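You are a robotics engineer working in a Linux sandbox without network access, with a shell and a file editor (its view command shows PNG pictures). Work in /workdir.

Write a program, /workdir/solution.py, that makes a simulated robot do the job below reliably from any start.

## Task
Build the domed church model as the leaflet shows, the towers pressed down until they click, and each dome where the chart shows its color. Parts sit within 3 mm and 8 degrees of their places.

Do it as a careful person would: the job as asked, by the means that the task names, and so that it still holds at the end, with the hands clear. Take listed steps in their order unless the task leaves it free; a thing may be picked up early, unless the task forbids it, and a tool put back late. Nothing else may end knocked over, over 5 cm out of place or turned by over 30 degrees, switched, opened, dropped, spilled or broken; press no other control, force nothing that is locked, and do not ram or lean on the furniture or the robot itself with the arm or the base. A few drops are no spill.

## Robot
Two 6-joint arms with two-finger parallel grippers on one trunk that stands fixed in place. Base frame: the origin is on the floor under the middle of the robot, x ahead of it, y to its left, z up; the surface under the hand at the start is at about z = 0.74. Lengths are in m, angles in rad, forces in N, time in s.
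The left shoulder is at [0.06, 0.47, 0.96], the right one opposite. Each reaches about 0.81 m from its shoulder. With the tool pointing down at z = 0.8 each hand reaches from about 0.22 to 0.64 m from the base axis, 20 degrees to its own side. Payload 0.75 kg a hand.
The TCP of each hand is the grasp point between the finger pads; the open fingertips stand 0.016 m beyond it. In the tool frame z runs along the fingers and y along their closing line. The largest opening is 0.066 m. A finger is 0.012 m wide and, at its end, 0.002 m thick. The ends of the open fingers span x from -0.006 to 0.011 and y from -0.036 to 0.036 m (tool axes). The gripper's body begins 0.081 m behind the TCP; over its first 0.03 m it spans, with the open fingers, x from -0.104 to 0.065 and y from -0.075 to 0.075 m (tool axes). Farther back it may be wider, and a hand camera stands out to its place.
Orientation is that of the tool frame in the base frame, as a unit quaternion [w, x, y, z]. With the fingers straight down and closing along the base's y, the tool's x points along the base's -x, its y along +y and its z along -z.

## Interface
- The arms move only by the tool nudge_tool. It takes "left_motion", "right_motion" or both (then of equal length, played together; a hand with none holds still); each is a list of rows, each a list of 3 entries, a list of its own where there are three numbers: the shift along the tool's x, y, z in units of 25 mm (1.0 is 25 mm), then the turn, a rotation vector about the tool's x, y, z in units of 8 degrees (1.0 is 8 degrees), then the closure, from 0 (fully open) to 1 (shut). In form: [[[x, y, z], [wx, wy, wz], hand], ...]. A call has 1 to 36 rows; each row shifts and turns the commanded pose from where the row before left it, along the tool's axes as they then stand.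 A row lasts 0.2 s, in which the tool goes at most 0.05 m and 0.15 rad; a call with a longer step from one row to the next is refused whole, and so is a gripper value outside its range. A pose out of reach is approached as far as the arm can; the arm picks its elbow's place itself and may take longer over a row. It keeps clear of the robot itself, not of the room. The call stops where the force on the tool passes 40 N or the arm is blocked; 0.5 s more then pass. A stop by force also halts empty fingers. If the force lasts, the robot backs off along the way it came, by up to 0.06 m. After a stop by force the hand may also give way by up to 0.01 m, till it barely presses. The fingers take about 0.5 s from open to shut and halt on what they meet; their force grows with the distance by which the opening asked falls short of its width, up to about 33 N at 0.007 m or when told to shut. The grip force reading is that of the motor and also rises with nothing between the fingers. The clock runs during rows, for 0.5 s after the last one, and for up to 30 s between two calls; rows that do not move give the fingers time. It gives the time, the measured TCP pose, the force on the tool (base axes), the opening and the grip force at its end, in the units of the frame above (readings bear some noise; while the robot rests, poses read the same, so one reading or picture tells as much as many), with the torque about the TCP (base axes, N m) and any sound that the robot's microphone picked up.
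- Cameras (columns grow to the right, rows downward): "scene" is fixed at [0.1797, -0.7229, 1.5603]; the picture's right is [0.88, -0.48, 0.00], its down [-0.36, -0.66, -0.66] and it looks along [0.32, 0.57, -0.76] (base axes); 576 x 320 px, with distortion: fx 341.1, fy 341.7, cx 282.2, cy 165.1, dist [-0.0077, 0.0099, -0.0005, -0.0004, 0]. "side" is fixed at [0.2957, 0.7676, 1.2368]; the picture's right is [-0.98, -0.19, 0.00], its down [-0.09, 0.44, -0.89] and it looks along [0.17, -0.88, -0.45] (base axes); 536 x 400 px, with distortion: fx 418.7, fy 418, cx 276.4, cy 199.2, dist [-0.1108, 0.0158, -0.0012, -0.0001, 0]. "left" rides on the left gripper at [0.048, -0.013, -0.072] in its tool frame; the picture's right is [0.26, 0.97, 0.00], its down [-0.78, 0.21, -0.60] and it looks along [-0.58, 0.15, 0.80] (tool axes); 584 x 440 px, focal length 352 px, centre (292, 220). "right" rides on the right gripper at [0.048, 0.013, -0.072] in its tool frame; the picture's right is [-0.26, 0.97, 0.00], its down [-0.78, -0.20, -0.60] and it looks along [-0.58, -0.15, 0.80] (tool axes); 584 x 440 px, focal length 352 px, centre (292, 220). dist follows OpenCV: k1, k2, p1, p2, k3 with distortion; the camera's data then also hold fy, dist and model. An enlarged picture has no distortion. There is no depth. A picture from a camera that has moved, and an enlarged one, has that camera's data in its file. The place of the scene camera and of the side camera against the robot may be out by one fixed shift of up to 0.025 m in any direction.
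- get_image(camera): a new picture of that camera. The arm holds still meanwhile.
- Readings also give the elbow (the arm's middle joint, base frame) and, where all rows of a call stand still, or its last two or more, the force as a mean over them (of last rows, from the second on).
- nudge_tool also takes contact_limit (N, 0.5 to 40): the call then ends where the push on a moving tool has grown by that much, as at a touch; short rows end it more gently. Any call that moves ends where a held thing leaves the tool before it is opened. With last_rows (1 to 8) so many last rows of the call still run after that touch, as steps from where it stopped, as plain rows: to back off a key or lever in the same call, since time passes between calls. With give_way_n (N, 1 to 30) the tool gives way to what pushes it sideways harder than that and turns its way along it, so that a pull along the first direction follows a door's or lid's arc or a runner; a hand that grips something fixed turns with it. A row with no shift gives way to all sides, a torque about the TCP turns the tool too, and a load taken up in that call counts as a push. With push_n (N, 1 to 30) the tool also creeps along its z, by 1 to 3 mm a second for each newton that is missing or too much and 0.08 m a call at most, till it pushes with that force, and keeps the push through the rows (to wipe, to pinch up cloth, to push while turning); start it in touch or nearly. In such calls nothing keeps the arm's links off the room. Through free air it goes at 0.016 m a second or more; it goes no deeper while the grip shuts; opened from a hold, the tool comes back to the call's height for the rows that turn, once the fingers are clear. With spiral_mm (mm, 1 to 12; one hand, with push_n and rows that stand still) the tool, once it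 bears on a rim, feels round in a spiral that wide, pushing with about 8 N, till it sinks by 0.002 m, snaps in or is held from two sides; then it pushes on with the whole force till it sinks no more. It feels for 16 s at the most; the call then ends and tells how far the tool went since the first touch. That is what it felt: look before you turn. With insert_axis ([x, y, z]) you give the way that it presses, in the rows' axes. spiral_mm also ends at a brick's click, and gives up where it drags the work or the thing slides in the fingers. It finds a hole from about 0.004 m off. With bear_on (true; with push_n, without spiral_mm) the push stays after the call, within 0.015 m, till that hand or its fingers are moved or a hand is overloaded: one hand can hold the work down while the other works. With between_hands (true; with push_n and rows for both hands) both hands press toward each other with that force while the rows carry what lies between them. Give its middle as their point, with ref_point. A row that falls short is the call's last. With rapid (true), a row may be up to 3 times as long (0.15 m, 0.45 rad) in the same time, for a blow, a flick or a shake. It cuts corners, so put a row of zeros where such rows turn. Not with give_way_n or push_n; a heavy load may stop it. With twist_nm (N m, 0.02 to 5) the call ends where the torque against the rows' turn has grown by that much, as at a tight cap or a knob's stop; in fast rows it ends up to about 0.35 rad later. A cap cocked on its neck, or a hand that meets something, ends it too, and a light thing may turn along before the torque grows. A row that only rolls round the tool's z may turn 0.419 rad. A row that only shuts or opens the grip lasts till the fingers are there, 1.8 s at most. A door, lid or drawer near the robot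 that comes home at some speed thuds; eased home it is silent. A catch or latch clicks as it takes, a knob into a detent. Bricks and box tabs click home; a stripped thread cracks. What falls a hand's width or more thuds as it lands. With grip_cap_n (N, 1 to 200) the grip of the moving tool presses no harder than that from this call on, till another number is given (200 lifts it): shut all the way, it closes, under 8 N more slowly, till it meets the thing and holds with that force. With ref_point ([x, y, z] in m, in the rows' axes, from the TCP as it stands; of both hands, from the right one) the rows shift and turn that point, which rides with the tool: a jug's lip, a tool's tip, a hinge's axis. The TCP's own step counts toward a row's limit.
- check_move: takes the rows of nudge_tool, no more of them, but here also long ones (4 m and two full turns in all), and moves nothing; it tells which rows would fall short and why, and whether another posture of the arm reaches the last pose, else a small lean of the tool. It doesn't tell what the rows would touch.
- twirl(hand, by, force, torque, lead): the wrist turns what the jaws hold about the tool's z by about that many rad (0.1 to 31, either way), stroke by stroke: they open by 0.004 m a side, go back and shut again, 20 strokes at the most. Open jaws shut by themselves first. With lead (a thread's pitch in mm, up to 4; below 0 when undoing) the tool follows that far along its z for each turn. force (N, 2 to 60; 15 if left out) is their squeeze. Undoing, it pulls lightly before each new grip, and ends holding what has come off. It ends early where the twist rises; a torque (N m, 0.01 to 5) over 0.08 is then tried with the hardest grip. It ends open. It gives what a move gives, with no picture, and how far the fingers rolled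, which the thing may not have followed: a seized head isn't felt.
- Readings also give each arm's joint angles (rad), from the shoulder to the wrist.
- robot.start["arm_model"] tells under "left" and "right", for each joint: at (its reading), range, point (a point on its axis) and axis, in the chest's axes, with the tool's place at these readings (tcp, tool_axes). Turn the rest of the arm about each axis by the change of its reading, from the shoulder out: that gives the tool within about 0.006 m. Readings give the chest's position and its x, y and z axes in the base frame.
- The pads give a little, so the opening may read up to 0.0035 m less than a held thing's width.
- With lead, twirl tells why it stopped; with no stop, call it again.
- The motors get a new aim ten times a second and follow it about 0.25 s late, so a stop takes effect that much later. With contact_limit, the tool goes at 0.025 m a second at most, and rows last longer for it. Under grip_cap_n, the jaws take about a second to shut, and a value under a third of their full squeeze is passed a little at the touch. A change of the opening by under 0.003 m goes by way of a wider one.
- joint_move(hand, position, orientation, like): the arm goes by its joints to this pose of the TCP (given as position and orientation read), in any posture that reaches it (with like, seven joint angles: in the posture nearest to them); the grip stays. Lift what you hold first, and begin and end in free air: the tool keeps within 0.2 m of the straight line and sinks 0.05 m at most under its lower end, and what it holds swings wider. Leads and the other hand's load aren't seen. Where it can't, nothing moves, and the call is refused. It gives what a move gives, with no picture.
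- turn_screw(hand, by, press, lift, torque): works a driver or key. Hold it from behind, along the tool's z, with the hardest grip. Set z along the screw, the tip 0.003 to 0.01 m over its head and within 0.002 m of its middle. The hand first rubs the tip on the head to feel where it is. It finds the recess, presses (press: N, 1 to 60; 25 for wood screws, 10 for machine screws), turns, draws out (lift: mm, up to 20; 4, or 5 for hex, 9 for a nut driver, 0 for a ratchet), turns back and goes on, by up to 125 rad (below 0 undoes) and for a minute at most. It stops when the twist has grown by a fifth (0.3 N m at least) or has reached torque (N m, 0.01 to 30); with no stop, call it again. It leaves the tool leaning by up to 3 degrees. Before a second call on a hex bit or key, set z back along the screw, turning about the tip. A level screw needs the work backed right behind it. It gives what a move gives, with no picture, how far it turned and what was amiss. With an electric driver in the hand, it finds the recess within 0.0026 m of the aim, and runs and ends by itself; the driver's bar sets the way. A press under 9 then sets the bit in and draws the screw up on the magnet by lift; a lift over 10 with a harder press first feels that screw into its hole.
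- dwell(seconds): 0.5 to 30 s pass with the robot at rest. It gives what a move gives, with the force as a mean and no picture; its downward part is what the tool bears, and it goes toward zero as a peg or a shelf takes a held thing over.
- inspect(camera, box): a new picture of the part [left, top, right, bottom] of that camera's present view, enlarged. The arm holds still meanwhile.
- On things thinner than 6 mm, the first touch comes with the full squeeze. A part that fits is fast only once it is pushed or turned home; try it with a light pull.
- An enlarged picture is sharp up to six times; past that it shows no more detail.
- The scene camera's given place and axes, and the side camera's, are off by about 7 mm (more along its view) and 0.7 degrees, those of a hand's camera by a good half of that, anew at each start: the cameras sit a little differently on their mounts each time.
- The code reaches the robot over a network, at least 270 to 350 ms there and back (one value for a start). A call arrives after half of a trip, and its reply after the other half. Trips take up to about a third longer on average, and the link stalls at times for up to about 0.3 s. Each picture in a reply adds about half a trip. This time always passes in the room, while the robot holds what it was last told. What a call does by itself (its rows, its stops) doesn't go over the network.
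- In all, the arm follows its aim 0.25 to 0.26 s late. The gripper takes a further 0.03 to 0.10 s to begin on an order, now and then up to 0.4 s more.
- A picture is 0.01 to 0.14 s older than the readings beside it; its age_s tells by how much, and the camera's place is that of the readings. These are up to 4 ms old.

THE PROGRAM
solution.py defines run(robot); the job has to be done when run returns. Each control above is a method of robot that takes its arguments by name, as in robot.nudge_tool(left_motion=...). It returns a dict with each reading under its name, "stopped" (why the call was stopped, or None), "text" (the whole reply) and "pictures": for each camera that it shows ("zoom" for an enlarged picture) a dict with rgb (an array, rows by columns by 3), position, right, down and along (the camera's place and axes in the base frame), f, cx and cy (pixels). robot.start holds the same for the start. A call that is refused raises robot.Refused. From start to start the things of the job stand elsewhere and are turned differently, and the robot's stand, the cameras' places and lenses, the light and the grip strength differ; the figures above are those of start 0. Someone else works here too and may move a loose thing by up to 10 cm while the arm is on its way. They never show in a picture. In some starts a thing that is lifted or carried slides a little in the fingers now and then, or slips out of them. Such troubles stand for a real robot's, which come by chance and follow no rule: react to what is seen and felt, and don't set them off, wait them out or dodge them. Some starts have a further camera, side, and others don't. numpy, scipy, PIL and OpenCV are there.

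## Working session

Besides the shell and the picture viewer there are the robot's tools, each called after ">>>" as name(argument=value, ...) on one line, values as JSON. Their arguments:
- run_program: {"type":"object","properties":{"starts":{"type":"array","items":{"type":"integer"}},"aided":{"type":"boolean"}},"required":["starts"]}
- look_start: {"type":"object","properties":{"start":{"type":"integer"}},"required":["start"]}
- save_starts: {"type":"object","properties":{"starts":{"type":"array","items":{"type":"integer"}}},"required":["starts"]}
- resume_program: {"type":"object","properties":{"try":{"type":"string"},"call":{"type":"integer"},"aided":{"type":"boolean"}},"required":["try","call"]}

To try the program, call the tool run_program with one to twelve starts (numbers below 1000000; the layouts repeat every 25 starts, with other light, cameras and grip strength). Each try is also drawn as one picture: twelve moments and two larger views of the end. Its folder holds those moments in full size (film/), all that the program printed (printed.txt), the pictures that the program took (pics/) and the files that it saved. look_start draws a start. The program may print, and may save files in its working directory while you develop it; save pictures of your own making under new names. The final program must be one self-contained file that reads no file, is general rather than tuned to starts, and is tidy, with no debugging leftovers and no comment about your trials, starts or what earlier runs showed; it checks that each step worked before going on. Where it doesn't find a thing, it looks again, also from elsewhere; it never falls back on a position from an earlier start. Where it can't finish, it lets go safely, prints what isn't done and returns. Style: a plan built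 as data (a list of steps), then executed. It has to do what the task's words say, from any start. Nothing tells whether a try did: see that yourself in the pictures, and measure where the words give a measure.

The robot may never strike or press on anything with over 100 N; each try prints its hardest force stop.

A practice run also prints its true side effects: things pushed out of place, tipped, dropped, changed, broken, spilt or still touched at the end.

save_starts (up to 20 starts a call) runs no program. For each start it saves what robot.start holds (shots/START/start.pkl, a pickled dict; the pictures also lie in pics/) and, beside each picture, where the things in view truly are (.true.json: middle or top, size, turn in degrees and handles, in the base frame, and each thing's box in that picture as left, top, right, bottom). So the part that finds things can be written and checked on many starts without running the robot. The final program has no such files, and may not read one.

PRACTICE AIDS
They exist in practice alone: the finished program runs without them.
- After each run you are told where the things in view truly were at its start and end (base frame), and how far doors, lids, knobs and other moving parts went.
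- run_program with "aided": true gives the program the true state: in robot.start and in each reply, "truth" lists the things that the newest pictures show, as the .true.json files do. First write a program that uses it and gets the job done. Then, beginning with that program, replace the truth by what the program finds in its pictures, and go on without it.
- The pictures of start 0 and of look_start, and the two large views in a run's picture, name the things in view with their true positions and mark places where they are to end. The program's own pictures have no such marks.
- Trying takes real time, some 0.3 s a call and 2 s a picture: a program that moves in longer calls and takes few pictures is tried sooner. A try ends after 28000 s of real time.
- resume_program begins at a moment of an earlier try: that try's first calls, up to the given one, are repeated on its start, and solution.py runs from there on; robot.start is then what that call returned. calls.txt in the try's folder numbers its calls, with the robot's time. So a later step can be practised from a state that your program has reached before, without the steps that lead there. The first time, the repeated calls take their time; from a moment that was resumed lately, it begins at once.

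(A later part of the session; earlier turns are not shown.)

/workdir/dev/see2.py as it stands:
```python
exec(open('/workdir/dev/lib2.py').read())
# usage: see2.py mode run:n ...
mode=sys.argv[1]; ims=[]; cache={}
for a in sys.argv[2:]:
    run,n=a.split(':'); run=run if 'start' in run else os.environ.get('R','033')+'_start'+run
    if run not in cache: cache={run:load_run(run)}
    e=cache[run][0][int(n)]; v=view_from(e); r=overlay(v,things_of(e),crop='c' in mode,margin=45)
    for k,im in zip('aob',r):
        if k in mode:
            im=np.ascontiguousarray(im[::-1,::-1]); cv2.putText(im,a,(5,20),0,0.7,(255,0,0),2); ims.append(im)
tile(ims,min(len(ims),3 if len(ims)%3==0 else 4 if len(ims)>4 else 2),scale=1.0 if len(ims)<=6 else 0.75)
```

```bash
cd /workdir; grep -B14 "792 TROUBLE" runs/039_start2/trace.txt | cut -c1-130; echo;  sed -n '/^ 7[0-9][0-9] MOUNT/,/^1151/p' runs/039_start7/trace.txt | cut -c1-130 | tail -62; echo; grep -B16 "2198 TROUBLE" runs/039_start8/trace.txt | cut -c1-130
```

```text
 682   #45 site (0.3 0.2 0.2|-0.1 0.1 -0.0) s0.46 n900
 702     descend n17 land r1.4 t-0.1 | end r0.4 t-0.0 z-11.2 | free 0.3 F5.0 snap
 705   #46 site (-0.4 0.1 0.2|-0.1 0.4 -0.0) s0.34 n900
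 705   #46 mounted s0.41 u0.27 [0.  0.1 0.7] tilt 0.4
 708 PICK tall tower  [389. 295.] left  lean 30/0 (30/0) cost 1.8
 734   #47 part (-1.7 3.4 0.3|0.5 0.3 0.1) s0.60 u0.10
 742   #48 part (-0.3 0.7 0.3|0.2 0.1 0.1) s0.43 u0.22
 750     descend n7 land r-3.0 t0.3 | end r-3.0 t0.3 z1.6 | free 1.8 F0.8 snap
 757   #49 part (-0.2 -0.0 -0.2|-0.0 0.0 0.2) s0.42 u0.22
 765     descend n7 land r-2.9 t-0.2 | end r-2.9 t-0.2 z1.6 | free 1.0 F0.9 snap
 771   #50 part (0.1 -0.3 0.1|0.1 0.0 0.0) s0.41 u0.22
 779     descend n7 land r-2.7 t0.3 | end r-2.7 t0.3 z1.4 | free 1.2 F1.9 snap
 786   #51 part (0.0 0.2 0.2|-0.0 -0.0 0.0) s0.41 u0.21
 792     descend n6 land r-2.6 t-0.2 | end r-2.6 t-0.2 z1.7 | free 1.8 F1.1 snap
 792 TROUBLE the fingers do not get round the tall tower #51 scores [0.41, 0.41, 0.4] u [0.20999999344348907] tool [383. 303. 800.

 759   #51 mounted s0.44 u0.15 [-0.1  0.2  0.1] tilt 0.2
 762 PICK tall tower  [584. 359.] left  lean 20/0 (20/0) cost 1.0
 775   #52 part (-1.3 0.2 0.7|-0.1 0.3 -0.0) s0.59 u0.15
 782   #53 part (0.1 -0.4 0.5|-0.2 0.1 -0.2) s0.47 u0.23
 789     descend n6 land r-2.0 t-0.5 | end r-2.0 t-0.5 z2.0 | free 1.6 F1.0 snap
 793   #54 part (0.2 -0.1 -0.1|-0.0 0.0 -0.1) s0.47 u0.23
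 803     descend n8 land r0.1 t-0.4 | end r0.1 t-0.4 z0.9 | free 1.5 F1.3 snap
 806     w33.3
 809 MOUNT tall tower [488.   1. 774.]
 829     w33.3
 829   #55 load [-0.6 -0.1 -1. ] tilt [ 0.4  3.9 -0.2] s0.10 w33.3
 829   #55 site (-0.1 0.1 2.2|0.2 0.2 0.1) s0.48 n900
 834   #56 load [-0.2  0.1 -0.8] tilt [ 0.3 -0.1 -0.1] s0.09 w33.3
 834   #56 site (0.1 -0.1 -0.3|-0.1 -0.1 0.0) s0.47 n900
 843     descend n7 land r2.0 t-0.5 | end r2.0 t-0.5 z11.9 | free 13.5 F13.5 snap
 846     HEARD pop
 850   #57 load [ 1.4 -0.1 -3.8] tilt [-0.3 -3.6  0.1] s0.14 w33.3
 850   #57 site (-0.0 0.2 -0.2|0.0 -0.1 0.0) s0.46 n900
 858     descend n2 land r0.4 t0.1 | end r0.4 t0.1 z14.7 | free 10.3 F10.3 pop snap
 861     HEARD pop
 864   #58 load [ 0.7 -0.1 -0.7] tilt [-0.2 -2.7  0.1] s0.13 w33.3
 864   #58 site (-0.6 0.4 -0.1|-0.0 -0.2 -0.0) s0.45 n900
 872     descend n2 land r1.9 t0.2 | end r1.9 t0.2 z14.9 | free 10.2 F10.2 pop snap
 876     HEARD pop
 880   #59 load [-0.1 -0.1 -1. ] tilt [ 0.1  1.8 -0. ] s0.13 w33.3
 880   #59 site (0.5 -0.3 -0.6|-0.1 -0.2 -0.1) s0.46 n900
 880     descend n1 land r4.6 t-4.2 | end r4.6 t-4.2 z27.2 | free 12.3 F12.3 snap pop
 888   #60 load [ 0.4 -0.   0.1] tilt [-0.2 -3.8  0.1] s0.13 w33.3
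 888   #60 site (-0.4 0.2 -0.2|-0.1 -0.2 -0.1) s0.45 n900
 893     HEARD pop
 895     descend n1 land r0.5 t-0.5 | end r0.5 t-0.5 z14.8 | free 9.8 F9.8 pop snap
 898     HEARD pop
 902   #61 load [-1.3 -0.   2.3] tilt [ 0.   3.1 -0. ] s0.08 w33.3
 902   #61 site (0.2 -0.4 -0.3|-0.1 -0.2 -0.1) s0.46 n900
 910     descend n7 land r3.1 t-3.0 | end r3.1 t-3.0 z25.8 | free 10.6 F10.6 snap pop
 917   #62 load [ 1.2  0.1 -2.1] tilt [-0.1 -3.4  0. ] s0.12 w33.3
 917   #62 site (-0.2 0.4 -0.0|-0.2 -0.1 -0.2) s0.47 n900
 925     descend n2 land r2.3 t0.3 | end r2.3 t0.3 z14.6 | free 10.4 F10.4 pop snap
 928     HEARD pop
 932   #63 load [-0.3  0.   0.5] tilt [-0.7 -1.4  0.2] s0.10 w33.4
 932   #63 site (-0.2 0.4 -0.0|-0.1 -0.1 -0.2) s0.46 n900
 939     descend n6 land r0.9 t-0.3 | end r0.9 t-0.3 z14.0 | free 10.0 F10.0 pop snap
 942     HEARD pop
 946   #64 load [ 7.3 -0.4 17.8] tilt [-0.3 -2.9  0.1] s0.11 w33.4
 946   #64 site (0.2 -0.5 0.1|-0.2 0.0 -0.2) s0.50 n900
 972     descend n15 land r2.3 t-0.2 | end r2.3 t-0.2 z7.0 | free 11.0 F11.0 snap pop
 981   #65 load [-2.2  0.7  5.9] tilt [ 0.  -0.9  0. ] s0.34 w33.6
 981   #65 site (-0.1 0.4 0.4|-0.2 0.1 -0.2) s0.52 n900
1001     descend n16 land r0.3 t0.4 | end r1.6 t0.6 z-10.5 | free 0.1 F4.8 snap pop
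1003     press 4 foot r-0.4 t-0.2 z1.4 F[ 7 -6  8] 
1004     press 4 foot r-4.3 t1.1 z1.9 F[ 2 -1  6] 
1006     press 4 foot r-4.7 t1.1 z1.8 F[ 2 -1 11] 
1008     press 4 foot r-5.1 t1.6 z1.8 F[ 5 -5 16] 
1010     press 4 foot r-5.7 t1.8 z1.8 F[ 6 -4 16] 
1012     press 4 foot r-6.7 t2.2 z1.2 F[ 2 -2 18] 
1012 TROUBLE the tall tower does not click #65 scores [0.5, 0.34, 0.52] u [0.23000000417232513] tool [484.   8. 855.] w33.4
Setback: the tall tower does not click
1015     RE-AIM (-5.1 -5.4 15.6|-1.1 -0.6 -0.4)
1016 SET DOWN [311.  90.] 
1028   #66 load [-4.7 -0.4 -0.5] tilt [ -0.2 -12.7   0.3] s0.11 w33.4
1044     descend n7 land r3.5 t0.5 | end r3.5 t0.5 z5.9 | free 11.7 F11.7 snap pop
1151 STOCK #82 base [539.  -8.] -1 7 built 13 loose [] missing [] 4 clutter tall:0.66/5

2114   #133 load [-0.1 -0.   0.1] tilt [-0.   0.1  0. ] s0.35 w34.5
2114   #133 site (0.1 0.0 0.2|0.1 -0.0 -0.0) s0.48 n900
2142     descend n22 land r-0.3 t0.0 | end r1.3 t0.4 z-6.6 | free 0.3 F4.9
2144     press 4 foot r-0.1 t0.5 z2.3 F[-3 -4 11] 
2145     press 4 foot r-0.0 t0.5 z2.2 F[-3 -4 17] 
2148   #134 site (-0.1 0.3 -0.1|-0.2 -0.1 0.0) s0.46 n900
2148   #134 mounted s0.23 u0.27 [ 0.  -0.8  1.8] tilt 1.8
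2152 PICK orange dome  [ 481. -205.] right  lean 10/0 (10/0) cost 0.6
2154     RE-AIM (0.8 4.4 -2.6|-3.1 2.2 0.1)
2166   #135 part (0.0 0.4 0.8|-0.1 -0.2 0.0) s0.23 u0.13
2172   #136 part (0.1 -0.1 1.0|-0.1 -0.3 0.0) s0.21 u0.25
2180     descend n7 land r-1.7 t-0.2 | end r-1.7 t-0.2 z1.0 | free 1.3 F1.0
2183     w35.1
2186 MOUNT orange dome [473. -75. 842.]
2198     w35.1
2198   #137 load [0. 0. 0.] tilt [0. 0. 0.] s0.04 w35.1
2198 TROUBLE the orange dome cannot be made out in the fingers #137 scores [0.23, 0.21, 0.04] u [0.25] tool [469. -81. 924.] w35.1
```

```bash
cd /workdir; R=039 python dev/see2.py ao 7:55 7:64 7:65 8:137 15:126 15:145
```

```text
(no output)
```

View /workdir/pics/m.png

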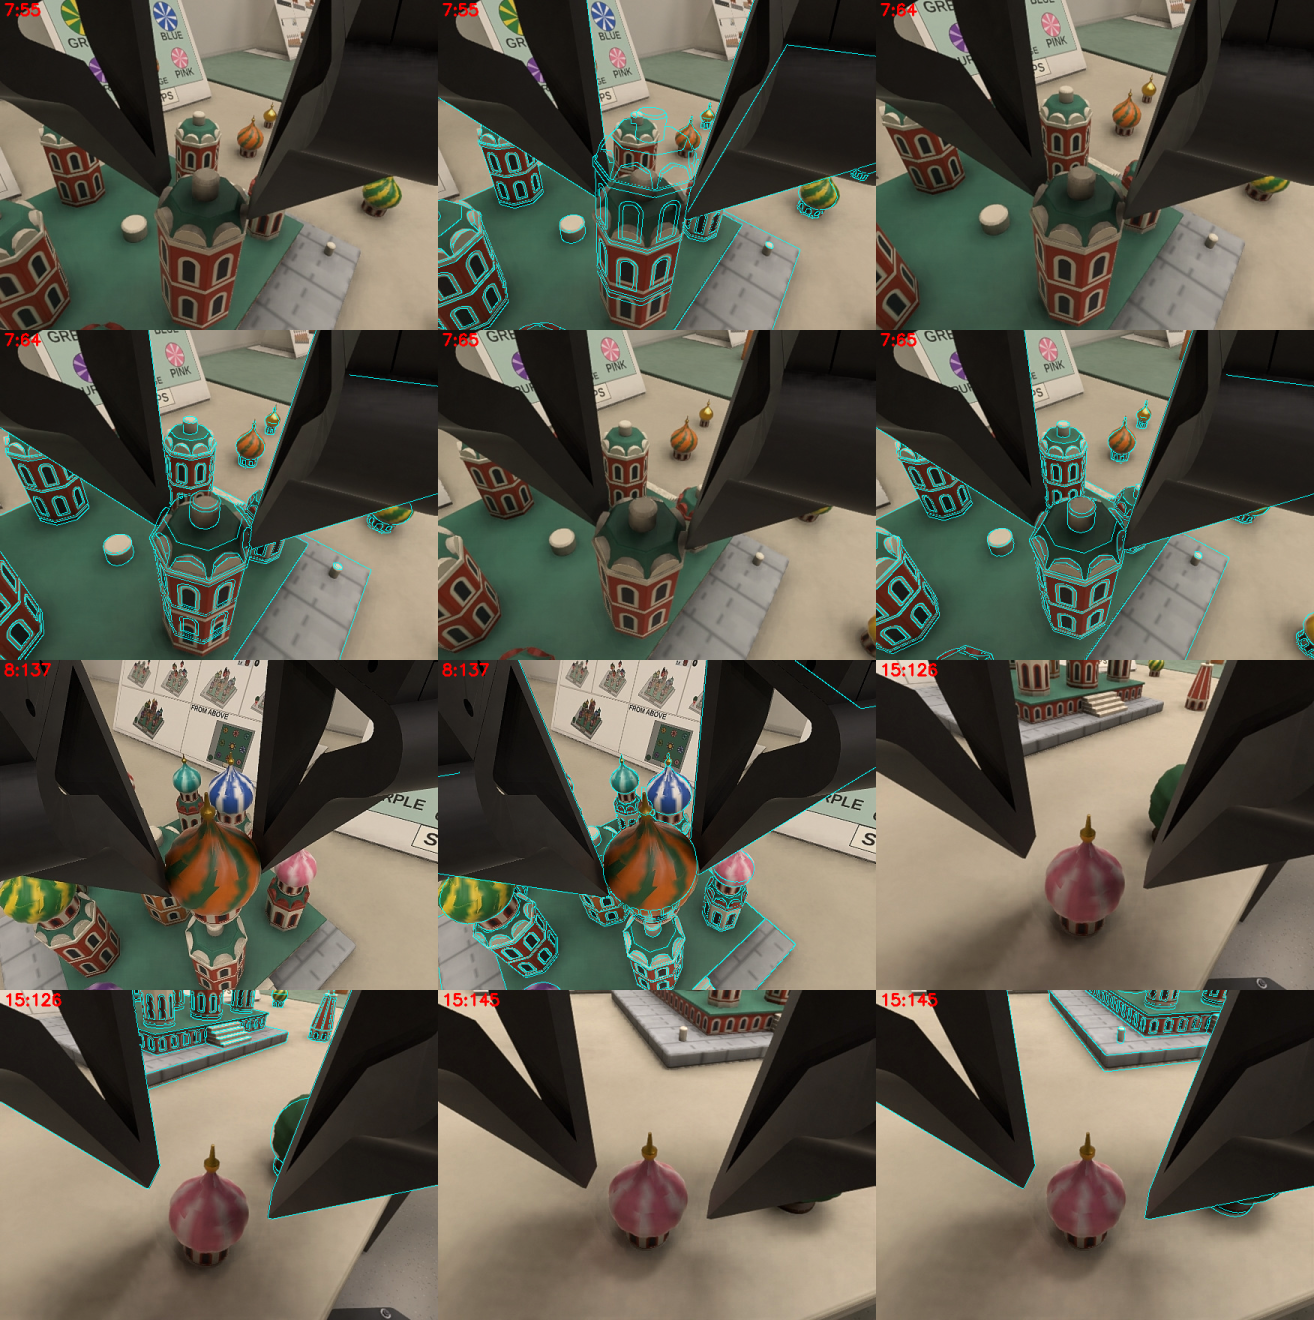

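```bash
cd /workdir; wc -l src/*; cat src/00_head* src/10_solids* src/20_shapes*
```

```text
  103 src/00_head.py
   97 src/10_solids.py
  136 src/20_shapes.py
  215 src/30_vision.py
  194 src/40_kinematics.py
  198 src/50_arm.py
  224 src/60_survey.py
  137 src/65_scene.py
  286 src/70_moves.py
  379 src/80_build.py
 1969 total
"""Builds the domed church model with two arms, guided by the hand cameras.

The parts are found and measured by drawing their known shapes into the camera's
view and moving the drawing until its edges lie on those of the picture.
"""
import copy
import functools
import itertools
import re
from collections import Counter, namedtuple

import cv2
import numpy as np
from scipy.linalg import block_diag
from scipy.ndimage import maximum_filter1d, minimum_filter1d
from scipy.optimize import linear_sum_assignment
from scipy.spatial import ConvexHull
from scipy.spatial.transform import Rotation

cv2.setNumThreads(1)

MM = 0.001
DEG = np.pi / 180
UP = np.array([0.0, 0.0, 1.0])
TABLE_Z = 0.74
TABLE_RGB = np.array([180.0, 165.0, 140.0])

# Colours, relative to the table's
CREAM, DARK, BLACK = np.array([[1.27, 1.31, 1.35], [0.26, 0.26, 0.28], [0.2, 0.2, 0.22]])
RED, GREEN, GREY = np.array([[1.0, 0.4, 0.36], [0.43, 0.72, 0.68], [0.82, 0.88, 1.0]])
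ORANGE, GOLD = np.array([[1.2, 0.68, 0.38], [1.0, 0.8, 0.3]])


# ---------------------------------------------------------------------------
# Poses (4 x 4 matrices)
# ---------------------------------------------------------------------------

def rot(vector):
    return cv2.Rodrigues(np.array(vector, float))[0]


def rot_vector(matrix):
    return Rotation.from_matrix(matrix[:3, :3]).as_rotvec()


def pose(position=(0, 0, 0), rotation=None):
    result = np.eye(4)
    result[:3, 3] = position
    if rotation is not None:
        result[:3, :3] = rotation
    return result


def upright(position, yaw=0.0):
    return pose(position, rot(UP * yaw))


def inverse(frame):
    return pose(-frame[:3, :3].T @ frame[:3, 3], frame[:3, :3].T)


def carry(frame, points):
    return np.asarray(points) @ frame[:3, :3].T + frame[:3, 3]


def shifted(frame, offset):
    return pose(frame[:3, 3] + offset, frame[:3, :3])


def nudged(frame, twist):
    """The frame shifted by twist[:3] and turned about its origin by twist[3:]."""
    return pose(frame[:3, 3] + twist[:3], rot(twist[3:]) @ frame[:3, :3])


def twist_between(start, end):
    return np.r_[end[:3, 3] - start[:3, 3], rot_vector(end[:3, :3] @ start[:3, :3].T)]


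def far_apart(first, second, distance, angle):
    return (np.linalg.norm(twist_between(first, second).reshape(2, 3), axis=1) > (distance, angle)).any()


def yaw_of(frame):
    return np.arctan2(frame[1, 0], frame[0, 0])


def tilt_of(frame):
    return np.arccos(np.clip(frame[2, 2], -1, 1))


def wrap(angle, period=2 * np.pi):
    return (angle + period / 2) % period - period / 2


def unit(vector):
    return vector / max(np.linalg.norm(vector), 1e-12)


def spread(shift, turn):
    """Covariance of a twist from the standard deviations of its shift and turn."""
    return np.diag(np.r_[np.broadcast_to(shift, 3), np.broadcast_to(turn, 3)] ** 2.0)


# ---------------------------------------------------------------------------
# Solids that can be drawn by casting rays (sizes in mm)
# ---------------------------------------------------------------------------

class Block:
    """A convex solid: the hull of its corners."""

    def __init__(self, corners, paint):
        self.corners = np.array(corners, float)
        self.paint = paint
        planes = np.unique(ConvexHull(self.corners).equations.round(5), axis=0)
        self.normals, self.offsets = planes[:, :3].astype(np.float32), planes[:, 3]

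    def hit(self, origin, rays):
        slope = self.normals @ rays.T.astype(np.float32)
        slope[slope == 0] = 1e-9
        reach = -(self.normals @ origin + self.offsets).astype(np.float32)[:, None] / slope
        entering = np.where(slope < 0, reach, -np.inf)
        depth = entering.max(0)
        met = np.flatnonzero((depth > 0) & (depth < np.where(slope > 0, reach, np.inf).min(0)))
        return met, depth[met], self.normals[entering[:, met].argmax(0)]


class Turned:
    """A solid turned about an upright axis, from its outline of (z, radius) points."""

    def __init__(self, outline, paint, at=(0, 0)):
        z, radius = np.array(outline, float).T
        z, radius = np.r_[z[0] - 0.02, z, z[-1] + 0.02], np.r_[0, radius, 0]
        self.low, self.high = z[:-1, None], z[1:, None]
        self.slope = (np.diff(radius) / np.diff(z))[:, None]
        self.waist = radius[:-1, None] - self.slope * self.low
        self.at, self.paint, self.smooth = np.r_[at, 0.0], paint, len(outline) > 5
        self.corners = self.at + np.vstack([ring(radius.max(), z[0]), ring(radius.max(), z[-1])])

    def hit(self, origin, rays):
        x, y, z = origin - self.at
        level = rays[:, 0] ** 2 + rays[:, 1] ** 2
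        radius, growth = self.waist + self.slope * z, self.slope * rays[:, 2]
        a = level - growth ** 2
        b = x * rays[:, 0] + y * rays[:, 1] - radius * growth
        square = b * b - a * (x * x + y * y - radius ** 2)
        reach = (-b - np.sqrt(np.abs(square))) / np.where(a == 0, 1e-12, a)
        height = z + reach * rays[:, 2]
        reach[(square < 0) | (height < self.low) | (height > self.high) | (reach < 0)] = np.inf
        depth = reach.min(0)
        met = np.flatnonzero(np.isfinite(depth))
        outward = np.array([x, y]) + depth[met, None] * rays[met, :2]
        outward /= np.linalg.norm(outward, axis=1, keepdims=True) + 1e-9
        slope = self.slope[reach[:, met].argmin(0), 0]
        if self.smooth:
            slope = np.interp(z + depth[met] * rays[met, 2], (self.low + self.high)[1:-1, 0] / 2,
                              self.slope[1:-1, 0])
        normals = np.c_[outward, -slope]
        return met, depth[met], normals / np.linalg.norm(normals, axis=1, keepdims=True)


def ring(apothem, z):
    """The corners of an octagon whose flats face along the axes."""
    angle = (np.arange(8) + 0.5) * np.pi / 4
    radius = apothem / np.cos(np.pi / 8)
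    return np.c_[radius * np.cos(angle), radius * np.sin(angle), np.full(8, z)]


def octagon(levels, paint):
    return Block(np.vstack([ring(apothem, z) for z, apothem in levels]), paint)


def box(xs, ys, zs, paint):
    return Block(list(itertools.product(xs, ys, zs)), paint)


def peg(radius, foot, top, at=(0, 0)):
    return Turned([(foot, radius), (top - 0.9, radius), (top, radius - 0.8)], CREAM, at)


def across_flat(points):
    """How far points lie sideways from the middle of their eighth of the circle."""
    angle = wrap(np.arctan2(points[:, 1], points[:, 0]), np.pi / 4)
    return np.hypot(points[:, 0], points[:, 1]) * np.sin(angle)


def wall(ground, trim, half_width, frame, windows, bands=(), across=across_flat):
    """A paint with framed, arched windows (sill, top) and bands (foot, top) of trim."""
    def paint(points):
        side, z = np.abs(across(points)), points[:, 2]
        colour = np.tile(ground, (len(points), 1))
        for foot, top in bands:
            colour[(z > foot) & (z < top)] = trim
        for sill, top in windows:
            outside = np.hypot(side, np.maximum(z - top + half_width, 0)) - half_width
            colour[(outside < frame) & (z > sill - frame * 0.6)] = trim
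            colour[(outside < 0) & (z > sill)] = DARK
        return colour
    return paint


# ---------------------------------------------------------------------------
# The kit (sizes in mm; colours relative to the table's)
# ---------------------------------------------------------------------------

DECK_MIDDLE, DECK_TOP, PLAZA_TOP, PEG_PITCH = np.array([17.5, 8.5]), 34.0, 14.0, 70.0
TREE_SPOT = np.array([-104.5, -91.5])


def base_solids():
    """The base; its steps face -y."""
    x, y = DECK_MIDDLE

    def across(points):
        off = points[:, :2] - DECK_MIDDLE
        return wrap(np.where(np.abs(off[:, 0]) > np.abs(off[:, 1]), off[:, 1], off[:, 0]) + 7.92, 15.83)

    solids = [box((-127.5, 127.5), (-116.5, 116.5), (0, PLAZA_TOP), GREY),
              box((x - 94.6, x + 94.6), (y - 94.6, y + 94.6), (PLAZA_TOP, 31.1),
                  wall(RED * 0.7, CREAM * 0.7, 2.9, 1.2, [(18, 28)], across=across)),
              box((x - 97, x + 97), (y - 97, y + 97), (31.1, DECK_TOP), GREEN),
              peg(3.25, PLAZA_TOP, PLAZA_TOP + 12, TREE_SPOT)]
    for step in range(4):
        solids.append(box((x - 26, x + 26), (y - 121.6 + 6.75 * step, y - 94.6),
                          (PLAZA_TOP, PLAZA_TOP + 4.3 * (step + 1)), CREAM * 0.95))
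    for spot in itertools.product((-1, 0, 1), repeat=2):
        radius = (8.75, 6.25, 4.25)[np.abs(spot).sum()]
        solids.append(peg(radius, DECK_TOP, DECK_TOP + 12, DECK_MIDDLE + PEG_PITCH * np.array(spot)))
    return solids


def tower_solids(apothem, eaves, roof, peg_radius, paint, trim):
    solids = [octagon([(0, apothem), (eaves - 2.5, apothem)], paint),
              octagon([(eaves - 2.5, apothem + 0.8), (eaves, apothem + 0.8)], trim),
              octagon([(eaves, apothem), (roof, apothem * 0.73)], GREEN),
              peg(peg_radius, roof, roof + 9)]
    gable = np.array([(apothem - np.sin(t) - depth, 0.37 * apothem * np.cos(t), eaves + 6.2 * np.sin(t))
                      for t in np.linspace(0, np.pi, 5) for depth in (0, 2)])
    return solids + [Block(gable @ rot(UP * side * np.pi / 4).T, trim) for side in range(8)]


def dome_solids(radius, height, drum, colour):
    shares = np.array([(0, 0.67), (0.08, 0.84), (0.18, 0.96), (0.3, 1), (0.42, 0.96), (0.54, 0.8),
                       (0.66, 0.56), (0.8, 0.28), (1, 0.04)])
    bulb = shares * (height - 23, radius) + (13.3, 0)
    finial = np.array([(-10, 0.9), (-8.7, 2.1), (-7.5, 2.45), (-6.3, 2.1), (-5, 1.1), (0, 0.5)])
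    windows = wall(CREAM * 0.85, RED * 0.8, 0.145 * drum, 0.9, [(3.8, 10.2)], [(1.8, 2.8)])
    return [Turned([(0, drum), (13.3, drum)], windows), Turned(bulb, np.array(colour)),
            Turned(finial + (height, 0), GOLD)]


def spire_solids():
    def tent(points):
        rib = np.abs(across_flat(points)) > np.hypot(*points[:, :2].T) * np.sin(np.pi / 8) - 0.55
        return np.where(rib[:, None], CREAM * 0.95, RED * 0.9)

    return [octagon([(0, 14.3), (15.4, 14.3)], wall(CREAM * 0.9, RED, 2.6, 1.1, [(3.1, 10.5)], [(0.6, 1.7)])),
            octagon([(15.4, 14.3), (55.5, 7.2)], tent), octagon([(55.5, 7.9), (57.5, 7.9)], CREAM),
            peg(3.25, 57.5, 67)]


def tree_solids():
    crown = [(9, 8), (12, 13.5), (16, 15.6), (21, 16.5), (27, 16.3), (33, 14.4), (38, 11), (42, 6.5), (44, 2)]
    return [Turned([(0, 11.6), (3, 11.6), (4, 6.3), (9, 6.3)], np.array([0.36, 0.29, 0.27])),
            Turned(crown, np.array([0.33, 0.52, 0.42]))]


def finger_solids(opening):
    """Both fingers in the tool's axes."""
    tip = [(x, y, 17.5) for x in (-2.1, 8.0) for y in (0.26, 1.9)]
    root = [(x, y, -60) for x in (-29.6, 23.7) for y in (7.9, 35.8)]
    corners = np.array(tip + root) + (0, opening / 2 / MM, 0)
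    return [Block(corners * (1, side, 1), BLACK) for side in (-1, 1)]


# Where the pads meet a part: at which height and width, how far out along the fingers,
# and by how much the height may be missed
Grip = namedtuple("Grip", "height width depth play")


class Kind(namedtuple("Kind", "solids outline seat body tip slants")):
    """A kind of part.

    outline: cylinders (top, radius) that hold it; seat: the height at which the next part rests;
    body, tip: the usual grip, and one for places that the hand cannot get down to;
    slants: how its axis may rise when it lies on its side (degrees).
    """

    radius = property(lambda self: self.outline[0][1])
    height = property(lambda self: self.outline[-1][0])
    sided = property(lambda self: self.seat is not None)

    @property
    def plain(self):
        """The solids without the marks that depend on how a round part is turned."""
        solids = [copy.copy(solid) for solid in self.solids]
        for solid in solids:
            if callable(solid.paint) and not self.sided:
                solid.paint = CREAM * 0.6
        return solids


def tower(apothem, eaves, roof, peg_radius, paint, trim, grip_height):
    outline = [(roof - 2, (apothem + 0.8) * 1.08), (roof, apothem * 0.85), (roof + 9, peg_radius)]
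    return Kind(tower_solids(apothem, eaves, roof, peg_radius, paint, trim), outline, roof,
                Grip(grip_height, 2 * apothem, 14, 2.7), Grip(roof + 8, 2 * peg_radius, 14, 1.5), [1])


def dome(radius, height, drum, colour, grip_height):
    outline = np.array([(0.52, 1), (0.62, 0.86), (0.72, 0.6), (1, 0.28)]) * (height, radius)
    return Kind(dome_solids(radius, height, drum, colour), outline, None,
                Grip(grip_height, 2 * radius, 10, 2.7), Grip(height - 7.5, 4.9, 13, 1.5), [13, -28])


SHORT_WALL = wall(CREAM * 0.95, RED, 2.2, 1.3, [(8, 27)], [(2.7, 4)])
TALL_WALL = wall(RED, CREAM * 0.95, 2.7, 1.4, [(9, 24), (35.5, 50.5)], [(3, 4.6), (31, 32.6)])
CENTRAL_WALL = wall(ORANGE, CREAM * 0.95, 3.1, 1.6, [(8, 20), (31, 43), (54, 66)],
                    [(2.8, 4.8), (25.2, 27.2), (47.6, 49.6)])
SMALL_DOMES = {"pink": (1.25, 0.85, 1.05), "purple": (0.7, 0.5, 0.95),
               "teal": (0.35, 0.85, 0.92), "yellow": (1.3, 1.1, 0.4)}
LARGE_DOMES = {"orange": (1.0, 0.68, 0.36), "blue": (0.5, 0.65, 1.1),
               "green": (0.6, 0.82, 0.4), "red": (1.1, 0.6, 0.58)}

BASE = base_solids()
KINDS = {
    "short tower": tower(14.3, 38, 46, 3.4, SHORT_WALL, RED, 26),
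    "tall tower": tower(17.1, 58.5, 67.5, 4.9, TALL_WALL, CREAM * 0.95, 44),
    "central tower": tower(20.3, 76, 85, 6.6, CENTRAL_WALL, CREAM * 0.95, 62),
    "tent spire": Kind(spire_solids(), [(25, 15.5), (40, 13.5), (57.5, 10.5), (67, 3.5)], 57.5,
                       Grip(10, 28.6, 14, 1.8), Grip(66, 6.5, 14, 1.5), [-8, 0]),
    "tree": Kind(tree_solids(), [(35, 16.5), (44, 13)], None, Grip(26, 32, 13, 2), None, [10]),
    "gold dome": dome(11.4, 46, 7.4, GOLD, 20),
    **{f"{name} dome": dome(14.3, 52, 9.5, colour, 22) for name, colour in SMALL_DOMES.items()},
    **{f"{name} dome": dome(18.1, 60, 12, colour, 24) for name, colour in LARGE_DOMES.items()},
}
```

```bash
cd /workdir; cat src/30_vision*
```

```text
# ---------------------------------------------------------------------------
# Drawing things into a camera's view, and fitting them to its picture
# ---------------------------------------------------------------------------

Drawing = namedtuple("Drawing", "colour owner depth")
Edges = namedtuple("Edges", "points normals profiles owner")
Fit = namedtuple("Fit", "frame covariance score seen")

CHANNELS = np.array([[0.22, 0.26, 0.12], [0.7, -0.7, 0], [0.3, 0.3, -0.6]], np.float32)
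PROFILE = 3


class Lens:
    """A pinhole camera; pixel centres have whole coordinates."""

    def __init__(self, f, cx, cy, width, height):
        self.f, self.centre, self.size = f, np.array([cx, cy]), np.array([width, height])

    def project(self, points):
        points = np.asarray(points)
        return points[..., :2] / np.maximum(points[..., 2:], 1e-4) * self.f + self.centre

    def rays(self, pixels):
        flat = (np.asarray(pixels, float) - self.centre) / self.f
        return np.concatenate([flat, np.ones(flat.shape[:-1] + (1,))], -1)

    def window(self, points, margin=0):
        """The part of the picture (low and high corner) that holds these points."""
        if points[:, 2].max() < 0.01:
            return np.zeros(2, int), np.zeros(2, int)
        pixels = self.project(points)
        low = np.clip(np.floor(pixels.min(0)) - margin, 0, self.size)
        high = np.clip(np.ceil(pixels.max(0)) + 1 + margin, 0, self.size)
        return low.astype(int), high.astype(int)

    def cropped(self, low, high):
        return Lens(self.f, *(self.centre - low), *(high - low))

    def reduced(self, factor):
        return Lens(self.f / factor, *((self.centre + 0.5) / factor - 0.5), *(self.size // factor))


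def draw(lens, things, up):
    """Draws (solids, frame) pairs, placed in the camera's axes, in front of the table."""
    width, height = lens.size
    colour = np.ones((height, width, 3), np.float32)
    owner = np.full((height, width), -1)
    depth = np.full((height, width), np.inf)
    all_rays = lens.rays(np.stack(np.meshgrid(np.arange(width), np.arange(height)), -1))
    for index, (solids, frame) in enumerate(things):
        origin, light = inverse(frame)[:3, 3] / MM, up @ frame[:3, :3]
        for solid in solids:
            low, high = lens.window(carry(frame, solid.corners * MM))
            if (high <= low).any():
                continue
            rays = all_rays[low[1]:high[1], low[0]:high[0]].reshape(-1, 3) @ frame[:3, :3]
            met, reach, normals = solid.hit(origin, rays)
            rows, columns = np.divmod(met, high[0] - low[0])
            nearer = reach * MM < depth[rows + low[1], columns + low[0]]
            pixels = rows[nearer] + low[1], columns[nearer] + low[0]
            paint = solid.paint
            if callable(paint):
                paint = paint(origin + reach[nearer, None] * rays[met[nearer]])
            colour[pixels] = paint * (0.7 + 0.3 * normals[nearer] @ light)[:, None]
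            owner[pixels], depth[pixels] = index, reach[nearer] * MM
    return Drawing(colour, owner, depth)


def features(colour, blur):
    return cv2.GaussianBlur(colour, (0, 0), blur) @ CHANNELS.T


def profiles(image, pixels, normals, reach):
    """The image's slope along lines across edges, `reach` pixels to either side."""
    steps = np.arange(-reach - 1, reach + 2)[None, :, None]
    where = (pixels[:, None] + steps * normals[:, None]).astype(np.float32)
    values = cv2.remap(image, where, None, cv2.INTER_LINEAR, borderMode=cv2.BORDER_REPLICATE)
    return values[:, 2:] - values[:, :-2]


def find_edges(lens, drawing, wanted, most=900):
    """Points on the drawn edges that belong to the wanted things."""
    image = features(drawing.colour, 1.0)
    dx, dy = (cv2.Scharr(image, -1, *order) / 32 for order in ((1, 0), (0, 1)))
    xx, xy, yy = (cv2.GaussianBlur((a * b).sum(2), (0, 0), 0.8)
                  for a, b in ((dx, dx), (dx, dy), (dy, dy)))
    strength = np.sqrt((dx * dx + dy * dy).sum(2))
    straight = np.hypot(xx - yy, 2 * xy) > 0.7 * (xx + yy)
    rows, columns = np.nonzero((strength > 0.022) & straight)
    angle = 0.5 * np.arctan2(2 * xy[rows, columns], (xx - yy)[rows, columns])
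    normals, pixels = np.c_[np.cos(angle), np.sin(angle)], np.c_[columns, rows]
    keep = ((pixels >= 3) & (pixels < lens.size - 3)).all(1)
    normals, pixels = normals[keep], pixels[keep]

    def beside(values, step):
        x, y = np.rint(pixels + step * normals).astype(int).T
        return values[y, x]

    depths = np.array([beside(drawing.depth, step) for step in (0, -1.4, 1.4)])
    owners = np.array([beside(drawing.owner, step) for step in (0, -1.4, 1.4)])
    front = np.where(depths[0] < depths.min(0) * 1.03, 0, depths.argmin(0)), np.arange(len(pixels))
    ridge = beside(strength, 0) >= np.maximum(beside(strength, -1), beside(strength, 1))
    keep = np.flatnonzero(ridge & np.isin(owners[front], wanted))
    if len(keep) > most:
        keep = np.random.default_rng(0).choice(keep, most, replace=False)
    if len(keep) < 8:
        return None
    points = lens.rays(pixels[keep]) * depths[front][keep, None]
    shapes = profiles(image, pixels[keep], normals[keep], PROFILE)
    return Edges(points, normals[keep], shapes, owners[front][keep])


def match_edges(lens, image, edges, reach):
    """For each edge, the three likeliest shifts across it, with their likeness."""
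    pixels = lens.project(edges.points)
    seen = profiles(image, pixels, edges.normals, PROFILE + reach + 1)
    seen = np.lib.stride_tricks.sliding_window_view(seen, 2 * PROFILE + 1, axis=1)
    product = np.einsum("nkcs,nsc->nk", seen, edges.profiles)
    own, other = (edges.profiles ** 2).sum((1, 2))[:, None], (seen ** 2).sum((2, 3))
    likeness = product / np.sqrt(own * (other + 0.08 * own))
    before, middle, after = likeness[:, :-2], likeness[:, 1:-1], likeness[:, 2:]
    peaks = np.where((middle >= before) & (middle > after), middle, 0)
    best = np.argsort(-peaks, axis=1)[:, :3]
    before, middle, after = (np.take_along_axis(product[:, k:], best, 1) for k in range(3))
    fraction = np.clip(0.5 * (after - before) / np.maximum(2 * middle - before - after, 1e-6), -1, 1)
    return best - reach + fraction, np.take_along_axis(peaks, best, 1)


def edge_jacobian(lens, edges, pivot):
    """How far each edge moves across itself under a twist about the pivot."""
    points, normals = edges.points, edges.normals
    pull = np.c_[normals, -(normals * points[:, :2]).sum(1) / points[:, 2]] * lens.f / points[:, 2:]
    return np.c_[pull, np.cross(points - pivot, pull)]


def settle_edges(jacobian, shifts, likeness, noise, information, expected, reach):
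    """The twist that lays most edges on a match, by ever narrower weighting."""
    twist, trust = np.zeros(len(expected)), np.clip((likeness - 0.45) / 0.45, 0, 1) ** 2
    for width in np.r_[np.geomspace(reach * 0.7, 0.9, 7), 0.9, 0.9]:
        closeness = trust * np.exp(-0.5 * ((shifts - (jacobian @ twist)[:, None]) / width) ** 2)
        share = closeness / (closeness.sum(1, keepdims=True) + 0.3)
        weight = jacobian.T / noise ** 2
        total = (weight * share.sum(1)) @ jacobian + information
        twist = np.linalg.solve(total, weight @ (share * shifts).sum(1) + information @ expected)
    return twist, total, closeness.max(1)


class View:
    """A picture, coloured so that the table is white, with the camera's supposed pose."""

    def __init__(self, colour, lens, frame, foreground=()):
        self.colour, self.lens, self.frame = colour, lens, frame
        self.foreground = list(foreground)
        self.levels, self.hidden = {}, None

    def in_axes(self, things):
        """Things placed in the room, in the camera's axes."""
        return [(solids, inverse(self.frame) @ place) for solids, place in things]

    def hide(self, things):
        """From now on, what lies behind these things or the fingers counts as out of sight."""
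        covered = np.uint8(draw(self.lens.reduced(4), self.in_axes(things) + self.foreground, UP).owner >= 0)
        self.hidden = cv2.resize(cv2.dilate(covered, np.ones((3, 3))), tuple(self.lens.size))

    def sample(self, image, points):
        """The image's values at a grid of points in the room, and which points are in sight."""
        if self.hidden is None:
            self.hide([])
        pixels = self.lens.project(carry(inverse(self.frame), points)).astype(np.float32)
        hidden = cv2.remap(self.hidden, pixels, None, cv2.INTER_NEAREST, borderValue=1)
        return cv2.remap(image, pixels, None, cv2.INTER_LINEAR), hidden == 0

    def level(self, factor):
        if factor not in self.levels:
            lens = self.lens.reduced(factor)
            width, height = lens.size * factor
            small = cv2.resize(self.colour[:height, :width], tuple(lens.size),
                               interpolation=cv2.INTER_AREA)
            self.levels[factor] = lens, features(small, 0.8)
        return self.levels[factor]

    def sketch(self, factor, movers, others, margin):
        """Draws the things (in the camera's axes) around the movers; gives lens, corner, drawing."""
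        lens = self.level(factor)[0]
        corners = np.vstack([carry(frame, solid.corners * MM)
                             for solids, frame in movers for solid in solids])
        low, high = lens.window(corners, margin)
        if (high - low < 2 * margin).any():
            return None
        lens = lens.cropped(low, high)
        return lens, low, draw(lens, movers + others + self.foreground, self.frame[2, :3])

    def fit(self, group, frame, covariance, others=(), levels=(4, 2, 1), reach=6, start=None):
        """Fits the pose of a rigid group of things; all is in the camera's axes."""
        prior, information = frame, np.linalg.inv(covariance)
        frame = prior if start is None else start
        result = Fit(frame, covariance, 0.0, 0)
        for factor in levels:
            movers = [(solids, frame @ place) for solids, place in group]
            sketch = self.sketch(factor, movers, list(others), 8)
            edges = sketch and find_edges(sketch[0], sketch[2], range(len(group)))
            if not edges:
                continue
            lens, image = self.level(factor)
            shifts, likeness = match_edges(lens, image, edges, reach)
            noise = np.hypot(0.4, 0.2 * MM * lens.f / edges.points[:, 2])
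            twist, total, matched = settle_edges(
                edge_jacobian(lens, edges, frame[:3, 3]), shifts, likeness,
                noise * np.sqrt(max(1, len(noise) / 60)), information,
                twist_between(frame, prior), reach)
            frame = nudged(frame, twist)
            result = Fit(frame, np.linalg.inv(total), matched.mean(), len(matched))
        return result
```

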